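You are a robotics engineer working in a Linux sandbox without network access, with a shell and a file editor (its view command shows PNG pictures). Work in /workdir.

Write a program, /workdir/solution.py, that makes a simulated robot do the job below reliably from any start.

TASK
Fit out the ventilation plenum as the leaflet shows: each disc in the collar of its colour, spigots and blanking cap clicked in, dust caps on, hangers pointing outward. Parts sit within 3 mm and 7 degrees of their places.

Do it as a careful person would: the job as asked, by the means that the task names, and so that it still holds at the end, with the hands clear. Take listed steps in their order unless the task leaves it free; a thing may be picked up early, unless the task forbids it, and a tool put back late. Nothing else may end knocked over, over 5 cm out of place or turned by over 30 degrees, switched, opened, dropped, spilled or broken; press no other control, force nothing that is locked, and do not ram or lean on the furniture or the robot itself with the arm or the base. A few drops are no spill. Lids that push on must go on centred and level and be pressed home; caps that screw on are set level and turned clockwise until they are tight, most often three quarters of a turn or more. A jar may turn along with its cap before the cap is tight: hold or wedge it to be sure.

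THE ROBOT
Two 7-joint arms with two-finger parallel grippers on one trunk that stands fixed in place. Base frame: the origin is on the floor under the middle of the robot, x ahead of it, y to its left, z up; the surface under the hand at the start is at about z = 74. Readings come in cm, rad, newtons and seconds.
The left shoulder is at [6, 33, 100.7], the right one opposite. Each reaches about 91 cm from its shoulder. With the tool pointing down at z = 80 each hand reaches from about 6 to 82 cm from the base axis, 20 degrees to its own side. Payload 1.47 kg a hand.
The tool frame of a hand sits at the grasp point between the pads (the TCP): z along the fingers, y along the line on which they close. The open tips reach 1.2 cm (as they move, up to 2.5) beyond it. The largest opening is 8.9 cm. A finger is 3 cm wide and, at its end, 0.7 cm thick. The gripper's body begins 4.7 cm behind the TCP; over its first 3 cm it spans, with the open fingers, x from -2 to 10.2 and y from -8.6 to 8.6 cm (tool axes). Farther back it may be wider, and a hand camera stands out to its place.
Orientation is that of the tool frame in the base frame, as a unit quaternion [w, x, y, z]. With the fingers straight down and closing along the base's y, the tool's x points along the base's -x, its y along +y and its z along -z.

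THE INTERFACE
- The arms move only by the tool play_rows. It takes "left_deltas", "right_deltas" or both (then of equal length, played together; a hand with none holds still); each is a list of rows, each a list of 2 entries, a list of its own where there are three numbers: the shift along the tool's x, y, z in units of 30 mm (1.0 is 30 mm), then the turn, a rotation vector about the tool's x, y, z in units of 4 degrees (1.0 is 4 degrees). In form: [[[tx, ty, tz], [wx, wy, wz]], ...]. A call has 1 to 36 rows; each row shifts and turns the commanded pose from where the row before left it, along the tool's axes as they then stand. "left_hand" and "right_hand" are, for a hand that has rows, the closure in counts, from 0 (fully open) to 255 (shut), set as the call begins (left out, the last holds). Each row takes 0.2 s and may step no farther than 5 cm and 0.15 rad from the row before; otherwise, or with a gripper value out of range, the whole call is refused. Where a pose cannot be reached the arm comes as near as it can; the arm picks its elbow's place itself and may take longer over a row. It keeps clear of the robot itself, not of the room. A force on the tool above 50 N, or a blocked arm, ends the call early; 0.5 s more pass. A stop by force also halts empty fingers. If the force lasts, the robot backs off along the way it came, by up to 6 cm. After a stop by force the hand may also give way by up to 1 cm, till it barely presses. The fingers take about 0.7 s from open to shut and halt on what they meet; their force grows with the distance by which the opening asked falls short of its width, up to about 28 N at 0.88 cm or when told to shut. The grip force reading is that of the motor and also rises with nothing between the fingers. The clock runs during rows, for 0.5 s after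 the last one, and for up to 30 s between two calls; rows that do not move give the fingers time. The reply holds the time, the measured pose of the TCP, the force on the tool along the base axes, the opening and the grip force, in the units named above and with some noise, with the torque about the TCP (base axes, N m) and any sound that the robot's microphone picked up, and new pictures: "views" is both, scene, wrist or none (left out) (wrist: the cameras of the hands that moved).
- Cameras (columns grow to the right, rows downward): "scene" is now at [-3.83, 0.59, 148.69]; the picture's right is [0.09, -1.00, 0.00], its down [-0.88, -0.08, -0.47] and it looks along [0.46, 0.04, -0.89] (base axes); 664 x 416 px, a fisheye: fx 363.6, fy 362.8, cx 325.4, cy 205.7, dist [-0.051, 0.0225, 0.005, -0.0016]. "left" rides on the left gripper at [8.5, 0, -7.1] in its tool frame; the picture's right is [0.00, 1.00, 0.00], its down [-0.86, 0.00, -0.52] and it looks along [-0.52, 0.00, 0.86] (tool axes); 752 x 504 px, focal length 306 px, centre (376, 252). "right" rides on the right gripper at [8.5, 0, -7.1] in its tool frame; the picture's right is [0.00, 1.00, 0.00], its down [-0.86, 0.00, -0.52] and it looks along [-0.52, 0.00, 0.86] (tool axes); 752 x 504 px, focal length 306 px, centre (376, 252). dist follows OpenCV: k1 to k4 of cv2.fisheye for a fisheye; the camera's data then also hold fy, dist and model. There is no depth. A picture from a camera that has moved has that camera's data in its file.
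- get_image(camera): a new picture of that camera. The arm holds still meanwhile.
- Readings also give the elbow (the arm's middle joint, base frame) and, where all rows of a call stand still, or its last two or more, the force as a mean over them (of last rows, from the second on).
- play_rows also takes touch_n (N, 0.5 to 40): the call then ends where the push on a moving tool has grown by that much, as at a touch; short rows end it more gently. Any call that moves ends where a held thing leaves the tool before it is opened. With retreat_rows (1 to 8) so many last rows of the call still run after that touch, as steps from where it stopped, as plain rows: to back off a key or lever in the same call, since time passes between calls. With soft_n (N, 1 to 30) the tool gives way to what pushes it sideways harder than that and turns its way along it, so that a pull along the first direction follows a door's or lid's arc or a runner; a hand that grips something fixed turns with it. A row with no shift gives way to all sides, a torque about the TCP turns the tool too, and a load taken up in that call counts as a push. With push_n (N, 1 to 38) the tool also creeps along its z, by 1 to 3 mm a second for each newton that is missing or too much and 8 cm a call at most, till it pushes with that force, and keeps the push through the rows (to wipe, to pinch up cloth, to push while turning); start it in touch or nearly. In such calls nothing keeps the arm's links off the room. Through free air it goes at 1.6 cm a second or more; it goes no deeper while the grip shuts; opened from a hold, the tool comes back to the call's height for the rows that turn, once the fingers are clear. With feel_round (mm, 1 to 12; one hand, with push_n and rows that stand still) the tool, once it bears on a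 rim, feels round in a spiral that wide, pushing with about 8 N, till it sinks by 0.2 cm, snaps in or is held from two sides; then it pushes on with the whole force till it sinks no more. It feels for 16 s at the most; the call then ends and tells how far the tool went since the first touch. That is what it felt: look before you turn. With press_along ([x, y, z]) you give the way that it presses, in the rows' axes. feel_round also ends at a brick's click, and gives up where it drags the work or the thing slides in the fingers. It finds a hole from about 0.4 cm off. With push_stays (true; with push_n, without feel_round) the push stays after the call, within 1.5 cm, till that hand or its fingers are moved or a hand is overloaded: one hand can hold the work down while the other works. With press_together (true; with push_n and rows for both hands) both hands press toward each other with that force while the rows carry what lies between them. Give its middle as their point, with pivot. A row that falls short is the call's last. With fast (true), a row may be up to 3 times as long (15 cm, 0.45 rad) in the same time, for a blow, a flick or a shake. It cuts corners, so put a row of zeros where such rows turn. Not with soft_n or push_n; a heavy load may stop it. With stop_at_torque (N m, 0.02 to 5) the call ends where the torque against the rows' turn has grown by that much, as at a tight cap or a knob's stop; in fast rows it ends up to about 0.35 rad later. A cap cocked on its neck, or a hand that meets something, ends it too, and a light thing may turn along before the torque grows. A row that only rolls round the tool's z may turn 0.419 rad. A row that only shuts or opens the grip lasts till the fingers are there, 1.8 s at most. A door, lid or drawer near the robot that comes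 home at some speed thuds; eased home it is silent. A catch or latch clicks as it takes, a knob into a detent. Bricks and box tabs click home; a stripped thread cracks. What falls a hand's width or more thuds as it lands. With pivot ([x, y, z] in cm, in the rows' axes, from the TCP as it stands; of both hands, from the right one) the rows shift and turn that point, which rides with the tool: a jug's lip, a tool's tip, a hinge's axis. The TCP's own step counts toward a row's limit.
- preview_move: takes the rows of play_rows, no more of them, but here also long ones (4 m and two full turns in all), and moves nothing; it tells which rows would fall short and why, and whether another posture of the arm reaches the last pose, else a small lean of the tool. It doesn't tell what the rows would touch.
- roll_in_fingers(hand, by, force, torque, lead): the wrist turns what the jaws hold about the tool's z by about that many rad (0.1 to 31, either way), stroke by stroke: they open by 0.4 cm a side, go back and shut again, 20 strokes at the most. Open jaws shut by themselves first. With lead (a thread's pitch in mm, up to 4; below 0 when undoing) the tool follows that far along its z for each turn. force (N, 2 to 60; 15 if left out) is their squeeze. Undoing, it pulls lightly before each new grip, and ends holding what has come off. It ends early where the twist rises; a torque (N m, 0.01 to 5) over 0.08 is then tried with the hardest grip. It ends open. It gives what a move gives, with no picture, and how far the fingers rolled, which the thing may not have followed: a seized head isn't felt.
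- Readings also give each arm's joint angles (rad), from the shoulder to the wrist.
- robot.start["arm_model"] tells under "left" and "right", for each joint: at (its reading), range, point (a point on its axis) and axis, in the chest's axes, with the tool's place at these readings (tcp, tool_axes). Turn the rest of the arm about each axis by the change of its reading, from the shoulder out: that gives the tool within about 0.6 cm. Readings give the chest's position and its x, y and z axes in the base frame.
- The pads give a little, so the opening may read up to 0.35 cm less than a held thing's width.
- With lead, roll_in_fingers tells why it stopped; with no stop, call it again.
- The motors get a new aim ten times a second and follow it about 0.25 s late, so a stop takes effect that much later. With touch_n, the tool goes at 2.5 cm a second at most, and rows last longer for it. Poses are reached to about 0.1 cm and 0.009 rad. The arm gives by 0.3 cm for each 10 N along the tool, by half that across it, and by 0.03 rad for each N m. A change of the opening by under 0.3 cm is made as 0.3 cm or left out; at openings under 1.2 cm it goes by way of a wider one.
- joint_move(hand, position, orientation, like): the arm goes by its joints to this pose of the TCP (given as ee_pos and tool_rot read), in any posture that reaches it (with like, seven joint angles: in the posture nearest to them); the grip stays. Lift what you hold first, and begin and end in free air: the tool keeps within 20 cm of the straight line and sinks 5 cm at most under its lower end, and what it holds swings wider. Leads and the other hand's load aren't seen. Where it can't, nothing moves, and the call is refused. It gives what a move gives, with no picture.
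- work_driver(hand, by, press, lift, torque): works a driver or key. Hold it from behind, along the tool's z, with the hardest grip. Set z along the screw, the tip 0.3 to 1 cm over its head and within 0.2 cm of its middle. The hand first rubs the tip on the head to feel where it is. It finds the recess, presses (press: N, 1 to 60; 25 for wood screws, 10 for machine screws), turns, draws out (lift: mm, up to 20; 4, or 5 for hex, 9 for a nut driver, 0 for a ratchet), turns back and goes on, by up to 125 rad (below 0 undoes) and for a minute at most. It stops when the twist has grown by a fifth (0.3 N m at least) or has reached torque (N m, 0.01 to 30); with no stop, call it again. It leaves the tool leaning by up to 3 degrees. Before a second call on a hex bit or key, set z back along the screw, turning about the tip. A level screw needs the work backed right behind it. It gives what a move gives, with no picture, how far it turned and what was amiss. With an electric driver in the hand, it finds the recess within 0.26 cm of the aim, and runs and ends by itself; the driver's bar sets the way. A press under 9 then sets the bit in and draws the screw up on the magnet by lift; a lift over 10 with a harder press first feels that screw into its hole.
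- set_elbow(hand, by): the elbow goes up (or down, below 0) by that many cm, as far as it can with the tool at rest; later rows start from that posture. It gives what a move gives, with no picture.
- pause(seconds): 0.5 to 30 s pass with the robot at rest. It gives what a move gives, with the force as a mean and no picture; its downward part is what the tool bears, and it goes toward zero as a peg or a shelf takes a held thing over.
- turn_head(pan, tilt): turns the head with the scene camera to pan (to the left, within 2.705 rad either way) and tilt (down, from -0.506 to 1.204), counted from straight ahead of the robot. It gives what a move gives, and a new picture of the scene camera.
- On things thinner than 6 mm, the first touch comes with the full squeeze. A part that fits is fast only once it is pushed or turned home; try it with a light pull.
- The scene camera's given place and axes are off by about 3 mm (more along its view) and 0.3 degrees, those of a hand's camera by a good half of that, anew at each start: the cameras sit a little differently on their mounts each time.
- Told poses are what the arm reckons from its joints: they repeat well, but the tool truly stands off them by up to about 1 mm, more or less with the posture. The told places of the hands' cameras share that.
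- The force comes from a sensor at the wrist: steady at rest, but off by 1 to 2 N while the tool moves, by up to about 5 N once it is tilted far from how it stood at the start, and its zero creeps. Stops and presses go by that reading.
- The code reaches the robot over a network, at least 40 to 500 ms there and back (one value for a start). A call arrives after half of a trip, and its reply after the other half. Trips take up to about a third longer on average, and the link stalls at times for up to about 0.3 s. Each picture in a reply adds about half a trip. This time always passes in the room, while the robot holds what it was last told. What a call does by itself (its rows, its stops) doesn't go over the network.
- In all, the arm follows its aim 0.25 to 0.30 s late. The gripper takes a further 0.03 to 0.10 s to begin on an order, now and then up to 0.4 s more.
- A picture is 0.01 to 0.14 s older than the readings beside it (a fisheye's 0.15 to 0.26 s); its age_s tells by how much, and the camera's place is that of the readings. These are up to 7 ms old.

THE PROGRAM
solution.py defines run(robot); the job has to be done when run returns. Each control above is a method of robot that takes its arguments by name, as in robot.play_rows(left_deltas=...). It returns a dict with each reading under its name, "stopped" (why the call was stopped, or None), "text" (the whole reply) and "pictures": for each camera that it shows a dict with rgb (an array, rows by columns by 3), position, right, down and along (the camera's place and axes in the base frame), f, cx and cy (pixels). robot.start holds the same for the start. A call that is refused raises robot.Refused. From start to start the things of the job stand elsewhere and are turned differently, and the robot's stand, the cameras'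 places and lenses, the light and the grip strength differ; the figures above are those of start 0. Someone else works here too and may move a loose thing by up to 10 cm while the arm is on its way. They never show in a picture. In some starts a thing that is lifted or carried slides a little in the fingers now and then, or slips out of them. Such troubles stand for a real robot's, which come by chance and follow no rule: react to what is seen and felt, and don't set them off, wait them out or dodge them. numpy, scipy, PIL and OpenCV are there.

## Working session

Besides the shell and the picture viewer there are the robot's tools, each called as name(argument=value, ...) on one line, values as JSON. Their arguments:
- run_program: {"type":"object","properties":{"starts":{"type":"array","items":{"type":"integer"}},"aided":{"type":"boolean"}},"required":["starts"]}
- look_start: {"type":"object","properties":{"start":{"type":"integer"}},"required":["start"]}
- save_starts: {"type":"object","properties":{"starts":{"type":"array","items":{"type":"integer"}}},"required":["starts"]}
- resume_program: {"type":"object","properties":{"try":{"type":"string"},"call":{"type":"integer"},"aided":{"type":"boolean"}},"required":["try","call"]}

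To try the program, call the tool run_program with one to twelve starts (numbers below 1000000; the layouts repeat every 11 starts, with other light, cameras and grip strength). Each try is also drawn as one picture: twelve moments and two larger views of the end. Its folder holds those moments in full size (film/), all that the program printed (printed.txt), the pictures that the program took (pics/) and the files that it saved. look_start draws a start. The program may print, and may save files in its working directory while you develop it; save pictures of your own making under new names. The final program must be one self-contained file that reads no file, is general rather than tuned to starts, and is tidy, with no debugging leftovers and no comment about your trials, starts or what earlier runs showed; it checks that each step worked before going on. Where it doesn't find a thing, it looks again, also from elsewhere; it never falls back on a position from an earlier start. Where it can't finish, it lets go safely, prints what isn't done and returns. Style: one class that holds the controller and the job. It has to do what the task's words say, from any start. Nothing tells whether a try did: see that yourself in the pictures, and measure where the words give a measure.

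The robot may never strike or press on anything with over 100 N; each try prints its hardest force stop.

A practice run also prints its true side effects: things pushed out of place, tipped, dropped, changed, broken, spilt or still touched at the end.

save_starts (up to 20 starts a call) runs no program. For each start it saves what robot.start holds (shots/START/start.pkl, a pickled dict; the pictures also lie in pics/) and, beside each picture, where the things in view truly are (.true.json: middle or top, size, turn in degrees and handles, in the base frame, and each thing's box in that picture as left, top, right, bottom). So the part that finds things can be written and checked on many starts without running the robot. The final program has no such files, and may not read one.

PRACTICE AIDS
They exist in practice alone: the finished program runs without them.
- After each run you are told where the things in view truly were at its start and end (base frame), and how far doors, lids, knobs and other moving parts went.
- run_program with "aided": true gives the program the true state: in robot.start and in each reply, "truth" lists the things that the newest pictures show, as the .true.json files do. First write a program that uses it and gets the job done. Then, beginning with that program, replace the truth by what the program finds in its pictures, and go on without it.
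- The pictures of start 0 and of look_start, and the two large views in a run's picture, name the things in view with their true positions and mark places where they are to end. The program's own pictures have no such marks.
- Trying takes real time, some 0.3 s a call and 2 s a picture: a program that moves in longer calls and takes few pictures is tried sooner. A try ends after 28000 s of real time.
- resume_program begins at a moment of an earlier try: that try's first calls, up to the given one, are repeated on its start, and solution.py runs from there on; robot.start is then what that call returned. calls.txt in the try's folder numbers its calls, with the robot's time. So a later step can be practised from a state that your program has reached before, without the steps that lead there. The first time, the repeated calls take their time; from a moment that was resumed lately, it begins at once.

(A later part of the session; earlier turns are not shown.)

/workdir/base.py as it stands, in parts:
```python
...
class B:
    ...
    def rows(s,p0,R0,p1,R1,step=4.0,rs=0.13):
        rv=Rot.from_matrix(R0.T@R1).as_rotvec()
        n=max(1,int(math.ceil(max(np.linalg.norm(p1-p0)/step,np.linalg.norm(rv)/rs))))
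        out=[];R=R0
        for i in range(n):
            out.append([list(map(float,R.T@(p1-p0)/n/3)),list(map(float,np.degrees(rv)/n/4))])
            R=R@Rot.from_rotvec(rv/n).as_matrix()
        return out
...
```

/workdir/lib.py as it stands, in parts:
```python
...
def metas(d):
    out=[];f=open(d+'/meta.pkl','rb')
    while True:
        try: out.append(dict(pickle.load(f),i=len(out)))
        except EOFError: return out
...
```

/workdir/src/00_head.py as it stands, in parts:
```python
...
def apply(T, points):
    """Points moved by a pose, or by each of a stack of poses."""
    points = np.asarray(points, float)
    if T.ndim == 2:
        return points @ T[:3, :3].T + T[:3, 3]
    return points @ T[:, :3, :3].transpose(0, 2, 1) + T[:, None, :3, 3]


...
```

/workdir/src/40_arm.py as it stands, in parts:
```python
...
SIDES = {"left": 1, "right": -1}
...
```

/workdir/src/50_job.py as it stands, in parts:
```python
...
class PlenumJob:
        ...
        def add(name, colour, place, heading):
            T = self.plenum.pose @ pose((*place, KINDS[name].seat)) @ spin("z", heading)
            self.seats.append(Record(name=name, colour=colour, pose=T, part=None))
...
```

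View /workdir/v.png

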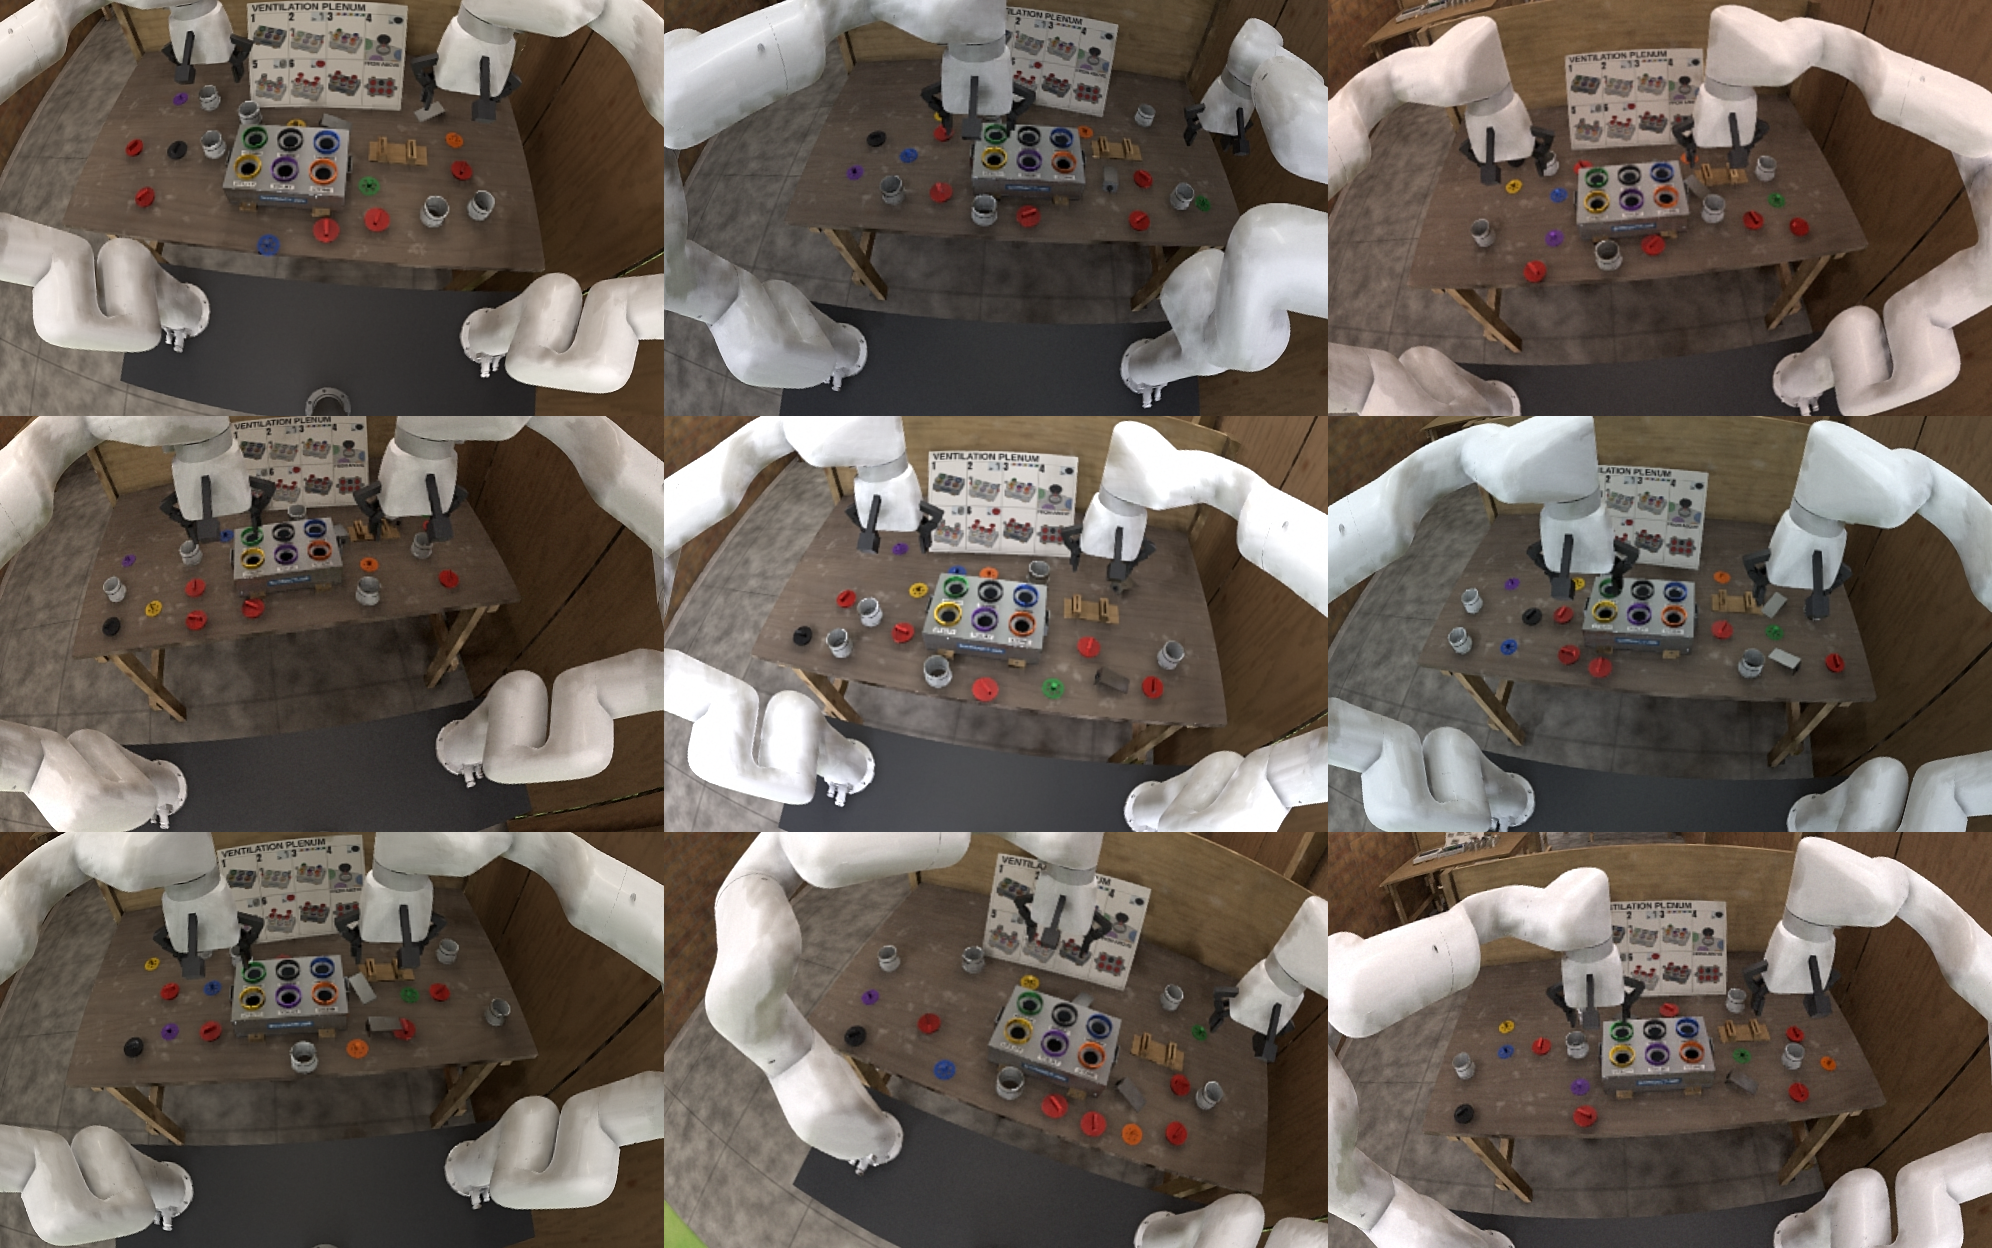

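```bash
cd /workdir; export OMP_NUM_THREADS=1 OPENBLAS_NUM_THREADS=1; cat > u16.py <<'E'
from lib import *
def dist(T,hand):
    P=apply(T,[(0,0,0),(0,0,-10),(0,0,-20),(0,0,-28),(8.5,0,-7)]);c=np.array([31,-38*SIDES[hand]])
    h=np.linalg.norm(P[:,:2]-c,axis=1);d=np.hypot(h,(109-P[:,2]).clip(min=0))
    return h,d,P
for d in sorted(glob.glob('runs/01[58]*'))+sorted(glob.glob('runs/009*')):
    try: ms=metas(d)
    except Exception as x: print(d,x);continue
    stuck={int(l[:4]) for l in open(d+'/log.txt') if 'meet the other' in l}
    seen=set();rows=[]
    for m in ms:
        h,dd,P=dist(m['tool'],m['hand']);key=tuple(np.round(m['tool'][:3,3]))
        if key in seen: continue
        seen.add(key);rows.append((dd.min(),m['n'],m['n']-1 in stuck,h,dd,P[2],m['stack'][-1:]))
    print(d)
    for r in sorted(rows,key=lambda r:r[0])[:3]+[r for r in rows if r[2]]: print('  ',r[1],'STUCK' if r[2] else '',np.round(r[3]),np.round(r[4]),np.round(r[5]),r[6])
E
python3 u16.py
```

```text
runs/015_start0
   61  [22. 18. 16. 15. 24.] [32. 23. 17. 15. 27.] [ 28. -23. 103.] ['locate']
   200  [18. 18. 18. 18. 13.] [28. 21. 18. 18. 19.] [ 34. -20. 108.] ['locate']
   105  [23. 23. 23. 23. 14.] [31. 26. 23. 23. 21.] [ 24.  17. 107.] ['locate']
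runs/015_start1
   51  [22. 18. 15. 14. 25.] [32. 23. 16. 14. 27.] [ 39. -26. 103.] ['locate']
   149  [39. 38. 37. 37. 42.] [43. 39. 37. 37. 43.] [ 59. -13. 110.] ['line_up']
   155  [39. 38. 38. 37. 42.] [42. 39. 38. 37. 43.] [ 59. -13. 114.] ['insert']
runs/015_start2
   121  [22. 21. 22. 23. 23.] [32. 25. 22. 23. 26.] [ 26. -17. 103.] ['locate']
   87  [24. 23. 24. 25. 25.] [33. 27. 24. 25. 28.] [ 26.  15. 103.] ['locate']
   351  [44. 41. 38. 35. 35.] [48. 42. 38. 35. 39.] [ 39.   1. 107.] ['locate']
runs/015_start7
   144  [13. 12. 12. 12.  9.] [25. 17. 13. 12. 17.] [ 27.  26. 107.] ['locate']
   55  [23. 24. 26. 28. 16.] [32. 27. 27. 28. 21.] [ 39. -13. 106.] ['locate']
   198  [28. 28. 28. 28. 27.] [35. 30. 28. 28. 31.] [ 29.  11. 108.] ['locate']
runs/015_start8
   60  [23. 27. 31. 34. 19.] [32. 30. 31. 34. 22.] [ 54. -18. 105.] ['locate']
   245  [39. 39. 39. 39. 33.] [41. 39. 39. 39. 33.] [ 54.  -6. 119.] ['insert']
   239  [39. 39. 39. 39. 33.] [41. 39. 39. 39. 33.] [ 54.  -6. 115.] ['line_up']
runs/018_start3
   790  [24. 22. 21. 19. 31.] [32. 25. 21. 19. 33.] [ 47. -24. 108.] ['locate']
   756  [28. 30. 33. 35. 21.] [29. 30. 33. 35. 21.] [ 50.  11. 119.] ['look_around']
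   733  [39. 31. 25. 21. 37.] [46. 37. 29. 24. 39.] [32. 13. 93.] ['locate']
runs/018_start4
   409 STUCK [25. 17.  9.  6. 23.] [28. 18.  9.  6. 23.] [ 29. -29. 108.] ['look_around']
   362 STUCK [25. 19. 13.  9. 14.] [29. 20. 13.  9. 20.] [ 33. -25. 111.] ['look_around']
   458  [26. 17.  9.  4. 24.] [35. 26. 17. 12. 27.] [ 30. -29.  94.] ['locate']
   362 STUCK [25. 19. 13.  9. 14.] [29. 20. 13.  9. 20.] [ 33. -25. 111.] ['look_around']
   409 STUCK [25. 17.  9.  6. 23.] [28. 18.  9.  6. 23.] [ 29. -29. 108.] ['look_around']
   578 STUCK [24. 16. 10. 11. 20.] [35. 27. 22. 20. 26.] [ 24. -31.  90.] ['look_around']
   714 STUCK [26. 18. 12. 13. 21.] [39. 32. 27. 26. 29.] [ 23. -29.  85.] ['locate']
   763 STUCK [49. 50. 50. 50. 43.] [50. 50. 50. 50. 43.] [ 33. -12. 119.] ['locate']
   777 STUCK [49. 48. 47. 46. 44.] [54. 49. 47. 46. 47.] [ 28.  -8. 107.] ['look_around']
   787 STUCK [49. 47. 46. 46. 45.] [53. 49. 46. 46. 49.] [ 26.  -8. 106.] ['look_around']
runs/018_start6
   128 STUCK [24. 17. 11.  9. 21.] [26. 17. 11.  9. 21.] [ 30. -27. 111.] ['look_around']
   209  [26. 21. 17. 13. 15.] [34. 25. 17. 13. 24.] [ 41. -25. 105.] ['locate']
   361  [25. 27. 30. 32. 19.] [27. 27. 30. 32. 19.] [ 39.  -9. 119.] ['look_around']
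   128 STUCK [24. 17. 11.  9. 21.] [26. 17. 11.  9. 21.] [ 30. -27. 111.] ['look_around']
   219 STUCK [24. 18. 15. 17. 21.] [38. 31. 27. 26. 28.] [ 21. -26.  87.] ['look_around']
runs/009_start1
   32  [22. 18. 15. 14. 24.] [31. 23. 16. 14. 27.] [ 39. -26. 103.] ['locate']
   128  [28. 31. 34. 36. 22.] [30. 31. 34. 36. 22.] [ 48.   9. 119.] ['look_around']
   122  [32. 35. 37. 39. 26.] [33. 35. 37. 39. 26.] [ 49.   5. 119.] ['look_around']
runs/009_start10
   43  [51. 47. 44. 41. 53.] [55. 49. 44. 41. 54.] [ 33.   5. 103.] ['locate']
   314  [48. 48. 48. 48. 41.] [49. 48. 48. 48. 41.] [ 59.  -1. 119.] ['insert']
   8  [46. 48. 50. 51. 42.] [46. 48. 50. 51. 42.] [ 28.  11. 127.] ['find_workplace']
runs/009_start2
   60  [22. 18. 16. 15. 25.] [32. 23. 17. 15. 28.] [ 28.  22. 103.] ['locate']
   109  [22. 21. 21. 23. 23.] [31. 25. 22. 23. 26.] [ 26. -17. 103.] ['locate']
   300  [36. 36. 37. 37. 36.] [40. 37. 37. 37. 38.] [ 54.  -9. 113.] ['insert']
runs/009_start3
   343  [34. 35. 36. 37. 32.] [40. 37. 36. 37. 34.] [ 46.   5. 108.] ['locate']
   278  [47. 44. 41. 39. 52.] [50. 45. 41. 39. 53.] [ 60.   9. 110.] ['line_up']
   284  [47. 44. 41. 39. 53.] [50. 45. 41. 39. 53.] [ 61.   9. 112.] ['insert']
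runs/009_start6
   31  [28. 31. 35. 37. 24.] [35. 34. 35. 37. 26.] [ 42.  -5. 106.] ['locate']
   141  [27. 27. 28. 28. 30.] [35. 30. 28. 28. 34.] [ 38. -11. 107.] ['locate']
   203  [36. 39. 41. 43. 31.] [38. 39. 41. 43. 31.] [ 36.   3. 119.] ['look_around']
runs/009_start9
   130  [23. 17. 12.  8. 26.] [32. 22. 13.  8. 28.] [ 38. -29. 103.] ['locate']
   41  [24. 21. 19. 18. 26.] [33. 25. 20. 18. 29.] [ 36. -20. 103.] ['locate']
   65  [26. 29. 31. 33. 20.] [28. 29. 31. 33. 20.] [ 44.  -9. 119.] ['look_around']
```

```bash
cd /workdir; for s in 3 6; do cat runs/018_start$s/printed.txt | cut -c1-200; grep -n '!!\|CHAOS\|GAVE' runs/018_start$s/log.txt | grep -v 'pick: RuntimeError(.the part is not where' | cut -c1-130; done
```

```text
hanger: something lies where the part was to go
disc: there is no room for the fingers
disc: there is no room for the fingers
disc: there is no room for the fingers
disc: there is no room for the fingers
disc: there is no room for the fingers
disc: there is no room for the fingers
chaos setback the arm falls short
dust cap: there is no room for the fingers
dust cap: there is no room for the fingers
dust cap: there is no room for the fingers
dust cap: the part is not where it was
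dust cap: there is no room for the fingers
dust cap: there is no room for the fingers
The plenum is fitted out.
t 1816.8 calls 803 cpu 443 MB 154
44:  31   41.8 CHAOS hanger
264: 116  267.6  !! set_down: RuntimeError('something lies where the part was to go')
430: 182  408.5 CHAOS disc
468: 201  446.7 CHAOS disc
662: 279  607.3  !! pick: RuntimeError('there is no room for the fingers')
690: 290  635.8  !! pick: RuntimeError('there is no room for the fingers')
717: 300  658.8  !! pick: RuntimeError('there is no room for the fingers')
745: 311  685.8  !! pick: RuntimeError('there is no room for the fingers')
849: 352  768.7  !! pick: RuntimeError('there is no room for the fingers')
874: 361  788.3  !! pick: RuntimeError('there is no room for the fingers')
1002: 415  893.8 CHAOS blanking cap
1113: 461  991.0 CHAOS spigot
1146: 477 1023.2 CHAOS spigot
1160: 483 1046.0  !! set_down: RuntimeError('the arm falls short')
1371: 555 1178.6 CHAOS dust cap
1406: 572 1213.8 CHAOS dust cap
1441: 589 1263.8 CHAOS dust cap
1609: 651 1409.9  !! pick: RuntimeError('there is no room for the fingers')
1642: 660 1441.6  !! pick: RuntimeError('there is no room for the fingers')
1761: 704 1565.7  !! pick: RuntimeError('there is no room for the fingers')
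1785: 715 1588.4   !! locate: RuntimeError('the part is not where it was')
1815: 724 1618.8  !! pick: RuntimeError('there is no room for the fingers')
1844: 733 1649.2  !! pick: RuntimeError('there is no room for the fingers')
disc: the part is not where it was
disc: there is no room for the fingers
disc: the arm falls short
disc: the arm falls short
disc: the arm falls short
disc: there is no room for the fingers
disc: there is no room for the fingers
The plenum is fitted out.
t 1409.3 calls 663 cpu 263 MB 151
215:  98  217.9 CHAOS disc
251: 116  252.9 CHAOS disc
291: 134  305.2   !! locate: RuntimeError('the part is not where it was')
463: 200  433.8  !! pick: RuntimeError('there is no room for the fingers')
528: 229  491.8  !! pick: RuntimeError('the arm falls short')
554: 242  506.7  !! pick: RuntimeError('the arm falls short')
580: 255  521.9  !! pick: RuntimeError('the arm falls short')
651: 282  569.6  !! pick: RuntimeError('there is no room for the fingers')
676: 291  590.0  !! pick: RuntimeError('there is no room for the fingers')
768: 328  666.2 CHAOS blanking cap
885: 378  789.7 CHAOS spigot
920: 395  825.8 CHAOS spigot
1197: 497 1030.7 CHAOS dust cap
1232: 514 1065.8 CHAOS dust cap
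1268: 532 1116.1 CHAOS dust cap
```

```bash
cd /workdir; python3 sm.py runs/018_start3 | cut -c1-230
```

```text
== runs/018_start3

31 r grey hanger c37.4 (81,-32) VIA L8 s.67 s.67 E[5,1,-3]y0.3t71.3/67 look_around(hanger)
49 drag(drag(10.8 right (76.43,-16.40,74.23 y-174 t71.3) -> (82.26,-18.96,74.23 y166 t71.3))) s.65 s.49 E[2,0,-2]y4.4t67.6/71 look_around(hanger)
60 drag(drag(14.7 right (82.47,-18.56,75.82 y174 t84.4) -> (81.96,-20.86,75.82 y134 t84.4))) s.52 s.63 E[4,0,0]y0.3t71.3/71 look_around(hanger)
71 drag(drag(15.7 right (49.30,-34.53,74.18 y23 t91.2) -> (47.30,-32.53,74.18 y23 t91.2))) s.69 E[-2,-2,-2]y-141.7t87.7/90 look_around(hanger)
84 l grey spigot c9.2 (79,-6) VIA L30 s.59 s.61 E[0,0,0]
94 drag(drag(14.5 right (47.66,-32.70,74.03 y-127 t89.9) -> (49.66,-34.70,74.03 y-127 t89.9))) s.63 E[-2,-2,-2]y113.7t89.1/90 look_around(hanger)
109 r grey hanger c4.0 (83,-20) VIA L31 s.70 s.61 E[7,-5,6]y58.7t86.8/71 !! set_down: RuntimeError('something lies where the part was to go') look_around(hanger)
125 r grey hanger c5.6 (83,-20) VIA L15 s.67 s.64 E[3,-2,0]y-0.1t71.3/71
134 r grey hanger c1.6 (48,-19)  L34 s.70 s.62 E[0,2,-2]y-1.2t67.6/71 s.49 H[0,0,-2]y0.3t0.4/3 s.85 FEEL[0.0, -0.16, -3.62] s.51 E[0,2,0]y0.0t0.0/2
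150 r grey hanger c30.5 (50,-35) VIA L30 s.74 E[-2,-2,-1]y176.8t89.0/90 look_around(hanger)
166 r grey hanger c1.7 (47,-18)  L34 s.71 s.61 E[0,1,-2]y-1.4t67.5/71 s.55 H[0,1,-2]y-0.2t0.3/3 s.82 FEEL[-0.03, 0.14, -3.59] s.53 E[1,-1,0]y0.0t0.0/2
182 l purple disc c21.3 (75,49) VIA L30 s.73 s.68 E[0,1,0]y-0.2 look_around(disc)
201 l yellow disc c19.4 (54,37) VIA L30 s.66 s.66 E[2,0,0]y0.4 look_around(disc)
235 r orange disc c0.9 (59,-23)  L10 s.75 s.69 E[1,0,0]y0.3 s.44 H[0,0,1]y0.1t0.2/0 s.83 s.72 E[0,1,0]y0.0
248 r green disc c1.0 (80,-46)  L10 s.79 s.78 E[1,0,0]y-0.3 s.50 H[1,0,1]y0.4t0.1/0 s.77 s.68 E[0,0,0]y0.0
263 l blue disc c1.6 (78,17)  L10 s.81 s.81 E[1,0,0]y-0.4 s.56 H[1,0,0]y0.8t0.4/0 s.81 s.63 E[0,1,0]y0.0
277 l yellow disc c18.2 (50,1) VIA L55 s.73 E[1,0,-2]y-0.6t135.9/137 !! pick: RuntimeError('there is no room for the fingers') look_around(disc)
286 r purple disc c25.6 (52,-23) VIA L13 s.68 E[1,2,-3]y7.3t136.1/137 !! pick: RuntimeError('there is no room for the fingers') look_around(disc)
297 l yellow disc c25.6 (50,1) VIA L14 s.69 E[2,1,-2]y-0.5t136.0/137 !! pick: RuntimeError('there is no room for the fingers') look_around(disc)
307 r purple disc c25.3 (52,-23) VIA L20 s.66 E[2,2,-3]y-1.6t135.8/137 !! pick: RuntimeError('there is no room for the fingers') look_around(disc)
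318 l yellow disc c28.7 (50,1) VIA L12 s.69 E[2,0,-2]y-0.8t136.0/137 look_around(disc)
336 l yellow disc c0.1 (52,35)  L0 s.79 s.78 E[0,0,0]y-0.1 s.50 H[1,-1,1]y0.2t0.1/0 s.83 s.74 E[0,0,0]y0.0
349 r purple disc c25.5 (52,-23) VIA L20 s.80 E[0,0,0]y8.4t135.0/137 !! pick: RuntimeError('there is no room for the fingers') look_around(disc)
359 r purple disc c28.3 (52,-23) VIA L19 s.68 E[2,2,-3]y8.4t135.8/137 !! pick: RuntimeError('there is no room for the fingers') look_around(disc)
368 r purple disc c32.8 (52,-23) VIA L13 s.81 E[0,0,0]y8.1t134.9/137 look_around(disc)
384 r purple disc c19.1 (46,-32) VIA L25 s.64 E[1,0,2]y-2.2t134.0/137 look_around(disc)
402 r purple disc c0.2 (54,-24)  L0 s.76 s.74 E[0,0,0]y0.4 s.45 H[0,0,0]y0.1t0.2/0 s.86 s.69 E[0,0,0]y0.0
415 l black blanking cap c19.6 (49,50) VIA L30 s.65 s.50 E[-2,2,0]y0.6t3.5/0 look_around(blanking cap)
432 l black blanking cap c12.3 (53,32) VIA L73 s.57 E[0,2,3]y-2.1t123.6/124 look_around(blanking cap)
448 l black blanking cap c1.2 (50,44)  L10 s.60 s.61 E[0,0,0]y0.9 s.53 H[0,1,0]y-0.0t0.3/0 s.86 P! s.67 E[0,1,0]y0.0
461 l grey spigot c15.9 (70,26) VIA L40 s.80 s.79 E[1,1,1] look_around(spigot)
477 l grey spigot c15.9 (68,44) VIA L70 s.71 s.69 E[0,-1,0] !! set_down: RuntimeError('the arm falls short')
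487 r grey spigot c0.4 (46,-15)  L0 s.73 s.67 E[0,0,0] s.76 s.83 P! s.70
501 r grey spigot c0.1 (62,-39)  L0 s.73 s.67 E[1,0,0] s.71 s.74 P! s.68
514 l grey spigot c0.4 (68,44)  L0 s.71 s.68 E[0,0,0] s.71 H[0,0,0]t0.3/0 s.76 P! s.66 E[0,1,0]
528 l grey spigot c0.1 (61,50)  L0 s.75 s.72 E[1,0,0] s.72 H[0,0,0]t0.8/1 s.84 P! s.65 E[1,0,0]
541 l grey spigot c5.5 (50,45)  L64 s.75 E[1,0,0]t93.3/94 s.68 H[0,0,1]t0.3/1 s.68 P! s.76 E[1,0,0]
555 r red dust cap c17.7 (71,-46) VIA L30 s.66 s.61 E[0,-1,1]y0.1 look_around(dust cap)
572 l red dust cap c19.2 (49,9) VIA L30 s.68 s.62 E[1,2,1]y-0.7 look_around(dust cap)
589 l red dust cap c17.6 (47,24) VIA L30 s.66 s.67 E[0,0,1]y0.2 look_around(dust cap)
605 drag(drag(17.4 right (50.00,2.18,77.36 y57 t119.5) -> (48.00,0.18,77.36 y57 t119.5))) s.72 E[0,-2,-1]y-1.0t118.9/121 look_around(dust cap)
619 l red dust cap c0.5 (58,25)  L0 s.76 s.75 E[0,0,1]y-0.1 s.66 H[0,1,1]y0.2t0.3/0 s.83 s.72 E[0,0,0]y0.0
634 r red dust cap c0.6 (50,-44)  L0 s.75 s.73 E[0,0,1]y0.1 s.56 H[0,-1,1]y-0.1t0.2/0 s.86 s.72 E[0,1,0]y0.0
649 r red dust cap c15.2 (54,-30) VIA L64 s.69 E[1,1,-3]y1.2t143.2/144 !! pick: RuntimeError('there is no room for the fingers') look_around(dust cap)
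658 r red dust cap c14.2 (54,-30) VIA L42 s.57 E[1,1,-1]y0.1t143.6/144 !! pick: RuntimeError('there is no room for the fingers') look_around(dust cap)
667 l red dust cap c16.0 (65,36) VIA L31 s.66 E[1,0,0]y2.0t143.7/144 look_around(dust cap)
684 l red dust cap c1.0 (59,24)  L0 s.76 s.75 E[1,0,1]y0.3 s.71 H[1,1,0]y0.3t0.4/0 s.85 FEEL[-0.32, 0.21, 0.11] s.72 E[2,0,-1]y-4.0
700 r red dust cap c16.6 (50,-2) VIA L62 s.67 E[0,1,-2]y-1.9t142.8/144 !! pick: RuntimeError('there is no room for the fingers') look_around(dust cap)
711 r red dust cap c2.6 (49,-1)  L10 s.38 s.35 !! locate: RuntimeError('the part is not where it was') !! pick: RuntimeError('the part is not where it was') look_around(dust cap)
722 r red dust cap c17.3 (54,-30) VIA L41 s.62 E[1,0,0]y1.2t145.0/144 !! pick: RuntimeError('there is no room for the fingers') look_around(dust cap)
731 r red dust cap c21.0 (50,-2) VIA L64 s.65 E[0,1,-1]y-2.1t142.5/144 !! pick: RuntimeError('there is no room for the fingers') look_around(dust cap)
740 r red dust cap c18.5 (50,-2) VIA L34 s.64 E[0,1,0]y-0.6t144.2/144 look_around(dust cap)
756 r red dust cap c0.9 (47,14)  L0 s.75 s.74 E[0,0,1]y0.2 s.66 H[0,0,1]y-0.3t0.5/0 s.81 s.72 E[0,0,0]y0.0
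771 r red dust cap c21.9 (54,-30) VIA L33 s.69 E[1,0,-1]y2.6t144.1/144 look_around(dust cap)
787 l red dust cap c2.6 (51,-22)  L10 s.76 s.75 E[1,0,1]y0.0 s.58 H[0,1,1]y0.4t0.4/0 s.83 s.72 E[0,0,0]y0.0
```

```bash
cd /workdir; ls runs/018_start3 | grep -v state_ ; awk '$1>=541 && $1<=555 || $1>=684 && $1<=700' runs/018_start3/log.txt | cut -c1-260 | grep -v '\. get_'
```

```text
calls.txt
film
film.png
log.txt
meta.pkl
pics
printed.txt
solution.py
 541 1150.8   sits(grey spigot (67.12,7.54,81.94 y15 t0.0), [1])
 541 1150.8    fit (67.12,7.54,81.94 y15 t0.0) -> (67.11,7.53,81.98 y15 t0.2) sup 0.65
 541 1150.8   = sits: True cpu 0.0
 541 1150.8   TRUE err [0.12 0.04 0.04] yaw 6.0 tilt 0.0/0 col 0.93
 541 1150.8  plan([1])
 541 1150.8  = plan: plan(5.5 left grey spigot (50.36,44.74,77.14 y95 t93.5) -> (58.84,7.54,81.94 y45 t0.0) seat w5.6 lean 64) cpu 0.1
 541 1150.8  pick(plan(5.5 left grey spigot (50.36,44.74,77.14 y95 t93.5) -> (58.84,7.54,81.94 y45 t0.0) seat w5.6 lean 64))
 542 1154.6   . play left=[15] left_hand=57 > l [55.78 39.1  85.03] F[0.3, 0.0, 0.6] w6.88 q[ 0.5  1.1 -0.7  1.1 -0.2  1.9  2.3] e[ 32.  21. 110.] 
 542 1154.6   locate(grey spigot (50.36,44.74,77.14 y95 t93.5))
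 543 1154.6    fit (50.36,44.74,77.14 y95 t93.5) -> (50.37,44.71,77.08 y94 t93.3) sup 0.75
 543 1154.6   TRUE err [0.11 0.04 0.03] yaw -2.1 tilt 93.3/94
 544 1156.2   . play left=[4] > l [53.47 41.72 82.07] F[0.5, -0.2, 0.5] w6.88 q[ 0.6  1.1 -0.7  1.3 -0.2  1.7  2.4] e[ 31.  21. 111.] 
 545 1159.0   . play left=[11] touch_n=6 > l [53.38 41.66 77.19] F[0.4, -0.3, 0.4] w6.88 
 546 1160.8   . play left=[1] left_hand=254 > l [53.38 41.64 77.19] F[0.5, -0.4, 0.5] w5.52 
 546 1160.8  = pick: (58.84,7.54,81.94 y45 t0.0) cpu 0.2
 546 1160.8  insert(grey spigot (58.84,7.54,81.94 y90 t0.0), (58.84,7.54,81.94 y45 t0.0))
 546 1160.8   line_up((58.84,7.54,81.94 y45 t0.0), 10)
 547 1168.6    . play left=[36] > l [58.69  7.32 95.01] F[-0.2, 0.1, 0.7] w5.52 q[ 0.5  0.3  0.2  1.7 -0.7  1.1 -1.4] e[ 19.  25. 126.] 
 548 1169.8    . play left=[3] > l [58.67  7.27 91.15] F[-0.1, 0.0, 1.0] w5.52 q[ 0.5  0.4  0.1  1.8 -0.7  1.  -1.3] e[ 20.  25. 126.] 
 549 1169.8    prior SLIDE err [0.   0.   0.06] yaw -1.0 tilt 0.0/1
 549 1169.8    measure_held(rec, 10)
 549 1169.8     fit (58.90,7.50,86.86 y45 t0.0) -> (58.92,7.50,86.89 y45 t0.3) sup 0.68
 549 1169.8    in_hand [ 1.83 -0.01  3.86] TRUE err [0.03 0.02 0.09] yaw -0.9 tilt 0.3/1
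 549 1169.8    fit (62.64,-0.94,74.04 y0 t0.0) -> (62.62,-0.90,74.04 y0 t0.0) sup 0.68
 549 1169.8   = line_up: (58.56,7.32,86.20 y-135 t149.8) cpu 0.2
 549 1169.8   enter((58.56,7.32,86.20 y-135 t149.8))
 550 1171.2    . play left=[3] > l [58.52  7.32 89.36] F[-0.1, 0.2, 0.6] w5.52 q[ 0.5  0.4  0.1  1.8 -0.7  1.  -1.3] e[ 20.  24. 126.] 
 551 1173.6    . play left=[8] touch_n=4 > l [58.54  7.23 86.38] F[-0.8, -0.1, 1.7] w5.52 stopped in row 8 (left hand): the force on the tool changed by as much as was asked; the commanded pose now lies on the row's line, as far along as th
 551 1173.6   = enter: True cpu 0.0
 551 1173.6   press_home()
 552 1175.5    . play left=[6] push_n=36 > l [58.52  7.25 85.9 ] F[-16.9, 9.5, 33.6] w5.52 heard: snap
 552 1175.5   = press_home: True cpu 0.0
 552 1175.5   let_go((58.84,7.54,81.94 y45 t0.0))
 553 1177.4    . play left=[1] left_hand=57 > l [58.5   7.26 85.89] F[-0.4, 0.1, 1.2] w6.91 
 554 1178.6    . play left=[3] > l [58.59  7.29 93.88] F[-0.4, 0.0, 0.5] w6.91 q[ 0.5  0.4  0.2  1.7 -0.7  1.1 -1.4] e[ 19.  25. 126.] 
 554 1178.6   = let_go: grey spigot (58.84,7.54,81.94 y45 t0.0) cpu 0.0
 555 1178.6   sits(grey spigot (58.84,7.54,81.94 y45 t0.0), [1])
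 555 1178.6    fit (58.84,7.54,81.94 y45 t0.0) -> (58.80,7.57,82.01 y45 t0.4) sup 0.76
 555 1178.6   = sits: True cpu 0.0
 555 1178.6   TRUE err [0.14 0.04 0.04] yaw -1.0 tilt 0.0/0 col 0.97
 555 1178.6 = do_step: None cpu 3.7
 555 1178.6 righting(rec)
 555 1178.6 = righting: plan(17.7 right red dust cap (70.92,-46.16,74.04 y-3 t0.0) -> (51.57,-26.52,77.52 y30 t100.0) VIA w5.8 lean 30) cpu 1.9
 555 1178.6 CHAOS dust cap
 555 1178.6  pick(plan(17.7 right red dust cap (70.92,-46.16,74.04 y-3 t0.0) -> (51.57,-26.52,77.52 y30 t100.0) VIA w5.8 lean 30))
 555 1178.6   park()
 684 1498.2   take_stock([3], arr(600, 370), arr(600, 370), dust cap)
 684 1498.2   = take_stock: None cpu 6.2
 684 1498.2   parts 3 red dust cap (49.92,-1.95,76.85 y-126 t141.6); red dust cap (58.82,23.84,74.04 y127 t0.0)
 684 1498.2  = look_around: None cpu 6.4
 684 1498.2  plan([3])
 684 1498.2  = plan: plan(1.0 left red dust cap (58.82,23.84,74.04 y127 t0.0) -> (58.85,-0.94,86.14 y-90 t0.0) seat w0.8 lean 0) cpu 0.1
 684 1498.2  pick(plan(1.0 left red dust cap (58.82,23.84,74.04 y127 t0.0) -> (58.85,-0.94,86.14 y-90 t0.0) seat w0.8 lean 0))
 685 1506.9   . play left=[7] left_hand=194 > l [58.79 23.83 88.22] F[0.2, -0.2, 0.7] w2.08 q[-0.1  0.3  0.4  1.9 -0.1  0.9  2.5] e[ 20.  33. 127.] 
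 685 1506.9   locate(red dust cap (58.82,23.84,74.04 y127 t0.0))
 686 1506.9    fit (58.82,23.84,74.04 y127 t0.0) -> (58.83,23.81,73.97 y127 t1.1) sup 0.76
 686 1506.9    fit (58.86,23.89,74.04 y127 t0.0) -> (58.83,23.82,74.03 y126 t0.0) sup 0.75
 686 1506.9   TRUE err [0.13 0.02 0.08] yaw 0.3 tilt 0.0/0
 687 1508.2   . play left=[3] > l [58.91 23.86 83.3 ] F[0.2, -0.1, 0.7] w2.08 q[-0.1  0.4  0.3  1.9 -0.2  0.8  2.5] e[ 22.  33. 126.] 
 688 1511.2   . play left=[12] touch_n=6 > l [58.76 23.76 78.28] F[0.1, 0.1, 0.4] w2.08 
 689 1512.5   . play left=[1] left_hand=254 > l [58.74 23.76 78.25] F[0.3, -0.4, 0.4] w0.8 
 689 1512.5  = pick: (58.85,-0.94,86.14 y-90 t0.0) cpu 0.1
 689 1512.5  insert(red dust cap (58.85,-0.94,86.14 y90 t0.0), (58.85,-0.94,86.14 y-90 t0.0))
 689 1512.5   line_up((58.85,-0.94,86.14 y-90 t0.0), 10)
 690 1519.9    . play left=[34] > l [58.96 -0.97 95.47] F[0.4, -0.3, 0.6] w0.8 q[-0.   0.8  0.9  1.2 -0.6  1.4 -0.7] e[ 29.  29. 120.] 
 691 1519.9    prior SLIDE err [ 0.05  0.03 -0.  ] yaw 0.2 tilt 0.5/0
 691 1519.9    measure_held(rec, 10)
 691 1519.9     fit (58.94,-0.88,91.30 y-90 t0.5) -> (58.95,-0.89,91.29 y-90 t0.4) sup 0.71
 691 1519.9    in_hand [-0.06 -0.02  4.18] TRUE err [0.06 0.1  0.04] yaw 0.3 tilt 0.4/0
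 691 1519.9    fit (62.64,-0.94,74.04 y0 t0.0) -> (62.62,-0.93,74.04 y0 t0.0) sup 0.85
 691 1519.9   = line_up: (58.82,-0.99,90.32 y-90 t179.9) cpu 0.2
 691 1519.9   enter((58.82,-0.99,90.32 y-90 t179.9))
 692 1521.4    . play left=[3] > l [58.83 -1.05 93.76] F[0.2, -0.5, 0.5] w0.8 q[-0.   0.8  0.9  1.3 -0.6  1.3 -0.7] e[ 29.  29. 120.] 
 693 1523.5    . play left=[9] touch_n=4 > l [58.86 -1.   91.22] F[-0.1, 0.2, 0.7] w0.8 stopped in row 8 (left hand): the force on the tool changed by as much as was asked; the commanded pose now lies on the row's line, as far along as th
 694 1524.8    . play left=[3] touch_n=8 > l [58.83 -0.98 91.18] F[-0.1, -0.3, 0.9] w0.8 stopped in row 3 (left hand): the force on the tool changed by as much as was asked; the commanded pose now lies on the row's line, as far along as th
 695 1542.6    . play left=[6] push_n=10 feel_round=5 > l [58.54 -0.74 90.45] F[1.5, -1.8, 10.3] w0.8 the left tool went since the first touch: [-0.32, 0.21, 0.11] | heard: pop
 696 1543.8    . play left=[1] touch_n=6 > l [58.59 -0.76 90.45] F[0.6, -0.5, 1.5] w0.8 stopped in row 1 (left hand): the force on the tool changed by as much as was asked; the commanded pose now lies on the row's line, as far along as th
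 696 1543.8   = enter: True cpu 0.1
 696 1543.8   press_home()
 697 1545.6    . play left=[6] push_n=22 > l [58.71 -0.85 90.4 ] F[-3.5, 3.7, 22.4] w0.8 
 697 1545.6   = press_home: True cpu 0.0
 697 1545.6   let_go((58.85,-0.94,86.14 y-90 t0.0))
 698 1547.4    . play left=[1] left_hand=194 > l [58.68 -0.82 90.43] F[0.5, -0.1, 0.4] w2.08 
 699 1548.6    . play left=[3] > l [58.64 -0.74 98.89] F[0.6, -0.6, 0.1] w2.08 q[ 0.   0.7  0.9  1.2 -0.5  1.4 -0.7] e[ 27.  29. 121.] 
 699 1548.6   = let_go: red dust cap (58.85,-0.94,86.14 y-90 t0.0) cpu 0.0
 700 1548.6   sits(red dust cap (58.85,-0.94,86.14 y-90 t0.0), [1])
 700 1548.6    fit (58.85,-0.94,86.14 y-90 t0.0) -> (58.78,-0.84,86.16 y-89 t0.2) sup 0.72
 700 1548.6   = sits: True cpu 0.0
 700 1548.6   TRUE err [ 0.15 -0.04 -0.11] yaw -4.0 tilt 0.0/0 col 1.00
 700 1548.6  plan([2])
 700 1548.6   detour(rec, [2])
 700 1548.6   = detour: plan(inf) cpu 3.5
 700 1548.6   righting(rec)
 700 1548.6   = righting: plan(16.6 right red dust cap (49.92,-1.95,76.85 y-126 t141.6) -> (48.20,13.83,76.00 y50 t38.0) VIA w5.8 lean 62) cpu 1.5
 700 1548.6   detour(rec, [2])
 700 1548.6   = detour: plan(inf) cpu 3.4
 700 1548.6   righting(rec)
 700 1548.6   = righting: plan(17.3 right red dust cap (53.61,-29.82,76.75 y10 t141.2) -> (49.34,-20.45,76.12 y-130 t30.0) VIA w5.8 lean 41) cpu 1.6
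 700 1548.6  = plan: plan(16.6 right red dust cap (49.92,-1.95,76.85 y-126 t141.6) -> (48.20,13.83,76.00 y50 t38.0) VIA w5.8 lean 62) cpu 10.2
 700 1548.6  pick(plan(16.6 right red dust cap (49.92,-1.95,76.85 y-126 t141.6) -> (48.20,13.83,76.00 y50 t38.0) VIA w5.8 lean 62))
 700 1548.6   park()
```

```bash
cd /workdir; awk '$1>=103 && $1<=126' runs/018_start3/log.txt | cut -c1-260 | grep -v '\. get_'; awk '$1>=704 && $1<=716' runs/018_start3/log.txt | cut -c1-260 | grep -v '\. get_'
```

```text
 103  233.1   . play right=[3] > r [ 52.65 -31.88  97.28] F[-0.2, 0.1, 0.0] w0.0 q[ 0.3 -0.  -0.3  2.1 -0.   1.1 -1.3] e[ 10. -33. 130.] 
 104  235.9   . play right=[11] right_hand=0 > r [ 55.89 -33.73  99.54] F[-0.2, 0.1, 0.4] w8.88 q[ 0.2 -0.1 -0.2  2.1 -0.2  0.9  0.7] e[  9. -33. 130.] 
 106  237.9   . play right=[6] right_hand=0 > r [ 55.68 -29.55  99.5 ] F[-0.2, -0.1, 0.3] w8.88 q[ 0.3 -0.1 -0.3  2.1  0.2  0.9 -0.7] e[  9. -33. 130.] 
 108  239.8   . play right=[6] right_hand=0 > r [ 51.89 -28.31  99.56] F[-0.1, -0.1, 0.2] w8.88 q[ 0.3  0.  -0.3  1.9  0.3  1.3 -2. ] e[ 12. -33. 130.] 
 109  239.8   take_stock([3], arr(600, 370), arr(600, 370), hanger)
 109  239.8   = take_stock: None cpu 9.6
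 109  239.8   parts 18 red dust cap (70.92,-46.16,74.04 y-3 t0.0); grey spigot (46.50,-14.61,74.04 y-1 t0.0); orange disc (58.98,-23.15,74.01 y27 t0.0); red dust cap (50.45,-43.77,74.02 y164 t0.0); grey spigot (61.88,-39.22,74.03 y-0 t0.0); grey hanger (49.56,
 109  239.8  = look_around: None cpu 9.8
 109  239.8  plan([2])
 109  239.8   detour(rec, [2])
 109  239.8   = detour: plan(4.0 right grey hanger (82.74,-19.93,76.74 y-87 t90.7) -> (47.69,-18.99,74.24 y-60 t71.3) VIA w4.0 lean 31) cpu 0.4
 109  239.8  = plan: plan(4.0 right grey hanger (82.74,-19.93,76.74 y-87 t90.7) -> (47.69,-18.99,74.24 y-60 t71.3) VIA w4.0 lean 31) cpu 0.5
 109  239.8  pick(plan(4.0 right grey hanger (82.74,-19.93,76.74 y-87 t90.7) -> (47.69,-18.99,74.24 y-60 t71.3) VIA w4.0 lean 31))
 110  253.1   . play right=[12] right_hand=99 > r [ 76.88 -15.54  87.19] F[-0.1, -0.1, 0.2] w5.41 q[ 0.8  0.9 -0.7  1.3  0.1  0.8  1. ] e[ 27. -17. 115.] 
 110  253.1   locate(grey hanger (82.74,-19.93,76.74 y-87 t90.7))
 111  253.1    fit (82.74,-19.93,76.74 y-87 t90.7) -> (82.74,-19.91,76.07 y-159 t86.8) sup 0.70
 111  253.1    fit (82.35,-19.68,74.24 y142 t71.3) -> (82.41,-19.80,74.24 y142 t71.3) sup 0.61
 111  253.1   TRUE err [ 0.69 -0.53  0.61] yaw 58.7 tilt 86.8/71
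 112  254.7   . play right=[4] > r [ 78.68 -16.71  82.62] F[-0.1, 0.2, 0.3] w5.41 q[ 0.6  1.1 -0.6  1.   0.1  0.9  0.9] e[ 30. -18. 110.] 
 113  257.7   . play right=[12] touch_n=6 > r [ 78.62 -16.84  77.49] F[-0.4, 0.0, 0.4] w5.41 
 114  259.3   . play right=[1] right_hand=254 > r [ 78.62 -16.84  77.51] F[-0.1, 0.0, 0.4] w4.0 
 114  259.3  = pick: (47.69,-18.99,74.24 y-60 t71.3) cpu 0.2
 114  259.3  set_down((47.69,-18.99,74.24 y-60 t71.3))
 115  265.5   . play right=[28] > r [ 50.03 -22.91  81.01] F[-0.3, 0.1, -0.6] w4.0 q[ 0.3  0.2 -0.2  2.2  0.3  0.8 -2.2] e[ 18. -30. 128.] 
 116  267.6   . play right=[12] touch_n=4 > r [ 50.   -22.88  78.61] F[0.0, -0.1, -0.8] w4.0 stopped in row 8 (right hand): the force on the tool changed by as much as was asked; the commanded pose now lies on the row's line, as far along as t
 116  267.6  !! set_down: RuntimeError('something lies where the part was to go')
 116  267.6  set_down((82.74,-19.91,76.07 y-159 t86.8))
 117  274.7   . play right=[28] > r [ 78.74 -16.86  81.67] F[-0.2, -0.1, -0.5] w4.0 q[ 0.6  1.1 -0.6  1.   0.1  0.9  1. ] e[ 30. -19. 110.] 
 118  277.5   . play right=[12] touch_n=4 > r [ 78.63 -16.83  77.63] F[-0.2, 0.0, -0.7] w4.0 stopped in row 11 (right hand): the force on the tool changed by as much as was asked; the commanded pose now lies on the row's line, as far along as 
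 118  277.5   let_go((82.74,-19.91,76.07 y-159 t86.8), 4)
 119  278.5    . play right=[1] right_hand=99 > r [ 78.66 -16.84  77.67] F[-0.2, 0.0, 0.2] w5.41 
 120  280.3    . play right=[5] > r [ 77.39 -15.56  91.21] F[-0.2, 0.1, 0.1] w5.41 q[ 0.7  1.  -0.6  1.   0.1  1.1  0.9] e[ 29. -19. 114.] 
 120  280.3   = let_go: grey hanger (82.74,-19.91,76.07 y-159 t86.8) cpu 0.0
 120  280.3  look_around(hanger)
 121  281.5   . play right=[3] > r [ 77.4  -15.52  98.88] F[-0.1, -0.5, 0.0] w5.41 q[ 0.6  1.  -0.6  0.7  0.1  1.3  0.9] e[ 30. -20. 114.] 
 122  282.8   . play right=[3] right_hand=0 > r [ 77.77 -16.8   99.83] F[-0.2, 0.4, 0.3] w8.88 q[ 0.6  0.7 -0.5  1.1  0.1  1.   0.6] e[ 26. -22. 119.] 
 124  285.5   . play right=[6] right_hand=0 > r [ 78.17 -18.39  99.7 ] F[0.0, 0.1, 0.5] w8.88 q[ 0.2  0.7 -0.1  1.1  0.4  1.  -0.9] e[ 29. -30. 120.] 
 125  285.5   take_stock([2], arr(600, 370), arr(600, 370), hanger)
 125  285.5   = take_stock: None cpu 7.6
 125  285.5   parts 18 orange disc (58.98,-23.15,74.01 y27 t0.0); grey hanger (82.74,-20.06,76.76 y-122 t90.2)
 125  285.5  = look_around: None cpu 7.7
 125  285.5  plan([2])
 125  285.5   detour(rec, [2])
 125  285.5   = detour: plan(inf) cpu 0.5
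 125  285.5   righting(rec)
 125  285.5   = righting: plan(27.6 right grey hanger (49.56,-34.57,74.04 y-139 t90.0) -> (43.89,-20.58,75.22 y-40 t23.6) VIA w4.0 lean 45) cpu 0.2
 125  285.5   detour(rec, [2])
 125  285.5   = detour: plan(5.6 right grey hanger (82.74,-20.06,76.76 y-122 t90.2) -> (47.69,-18.99,74.24 y-60 t71.3) VIA w4.0 lean 15) cpu 0.5
 125  285.5  = plan: plan(5.6 right grey hanger (82.74,-20.06,76.76 y-122 t90.2) -> (47.69,-18.99,74.24 y-60 t71.3) VIA w4.0 lean 15) cpu 1.2
 125  285.5  pick(plan(5.6 right grey hanger (82.74,-20.06,76.76 y-122 t90.2) -> (47.69,-18.99,74.24 y-60 t71.3) VIA w4.0 lean 15))
 126  297.2   . play right=[11] right_hand=99 > r [ 75.57 -14.37  87.88] F[-0.4, 0.3, 0.6] w5.41 q[ 0.6  1.  -0.5  1.   0.2  1.1  0.9] e[ 30. -20. 114.] 
 126  297.2   locate(grey hanger (82.74,-20.06,76.76 y-122 t90.2))
 704 1565.7    fit (49.92,-1.95,76.85 y-126 t141.6) -> (49.97,-1.97,76.72 y-126 t142.8) sup 0.67
 704 1565.7   TRUE err [ 0.04  0.1  -0.19] yaw -1.9 tilt 142.8/144
 704 1565.7  !! pick: RuntimeError('there is no room for the fingers')
 704 1565.7  look_around(dust cap)
 705 1567.2   . play right=[3] > r [45.32  1.48 94.79] F[-0.1, 0.5, 0.0] w7.2 q[-0.9 -0.9  1.8  2.  -0.2  0.9  1.7] e[ -4. -11. 117.] 
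 706 1569.8   . play right=[6] right_hand=0 > r [50.37 -4.78 99.5 ] F[0.1, 0.4, -0.3] w8.88 q[-1.4 -0.5  1.9  1.7  0.3  1.3  1.6] e[  9. -16. 125.] 
 708 1571.7   . play right=[6] right_hand=0 > r [52.69 -1.12 99.53] F[-0.1, 0.6, 0.0] w8.88 q[-1.5 -0.3  2.1  1.9  0.1  0.9  0.5] e[ 10. -22. 128.] 
 710 1573.7   . play right=[6] right_hand=0 > r [50.23  1.91 99.57] F[0.0, 0.6, -0.1] w8.88 q[-1.8 -0.2  2.3  1.9  0.4  1.  -0.8] e[ 12. -25. 129.] 
 711 1573.7   take_stock([3], arr(600, 370), arr(600, 370), dust cap)
 711 1573.7   = take_stock: None cpu 5.2
 711 1573.7   parts 2 red dust cap (49.08,-1.41,74.03 y54 t0.0)
 711 1573.7  = look_around: None cpu 5.4
 711 1573.7  plan([2])
 711 1573.7  = plan: plan(2.6 right red dust cap (49.08,-1.41,74.03 y54 t0.0) -> (67.13,-9.42,86.14 y90 t0.0) seat w0.8 lean 10) cpu 0.1
 711 1573.7  pick(plan(2.6 right red dust cap (49.08,-1.41,74.03 y54 t0.0) -> (67.13,-9.42,86.14 y90 t0.0) seat w0.8 lean 10))
 711 1573.7   park()
 712 1581.5    . play right=[9] > r [ 31.07 -37.97 110.98] F[-0.1, 0.7, -0.3] w8.88 q[-2.4  0.9  2.6  2.2 -0.4  1.8  0.3] e[ -8. -49. 122.] 
 713 1585.6    . join  > r [ 31.05 -37.99 110.91] F[0.0, 0.4, -0.3] w8.88 
 714 1588.4   . play right=[11] right_hand=194 > r [48.38 -2.22 88.39] F[-0.3, 0.8, 0.3] w2.08 q[ 0.2  0.2  0.4  2.1 -0.   0.7 -0.3] e[ 16. -29. 129.] 
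 714 1588.4   locate(red dust cap (49.08,-1.41,74.03 y54 t0.0))
 715 1588.4    fit (48.88,-1.61,74.03 y49 t0.0) -> (48.81,-1.56,73.83 y49 t3.3) sup 0.38
 715 1588.4    fit (48.80,-1.65,74.04 y49 t0.0) -> (48.84,-1.51,74.04 y51 t0.0) sup 0.35
 715 1588.4   !! locate: RuntimeError('the part is not where it was')
 715 1588.4  !! pick: RuntimeError('the part is not where it was')
 715 1588.4  look_around(dust cap)
 716 1590.0   . play right=[3] > r [48.28 -2.23 97.29] F[0.1, 0.6, -0.1] w2.08 q[ 0.2  0.1  0.4  2.   0.   0.9 -0.3] e[ 12. -30. 130.] 
```

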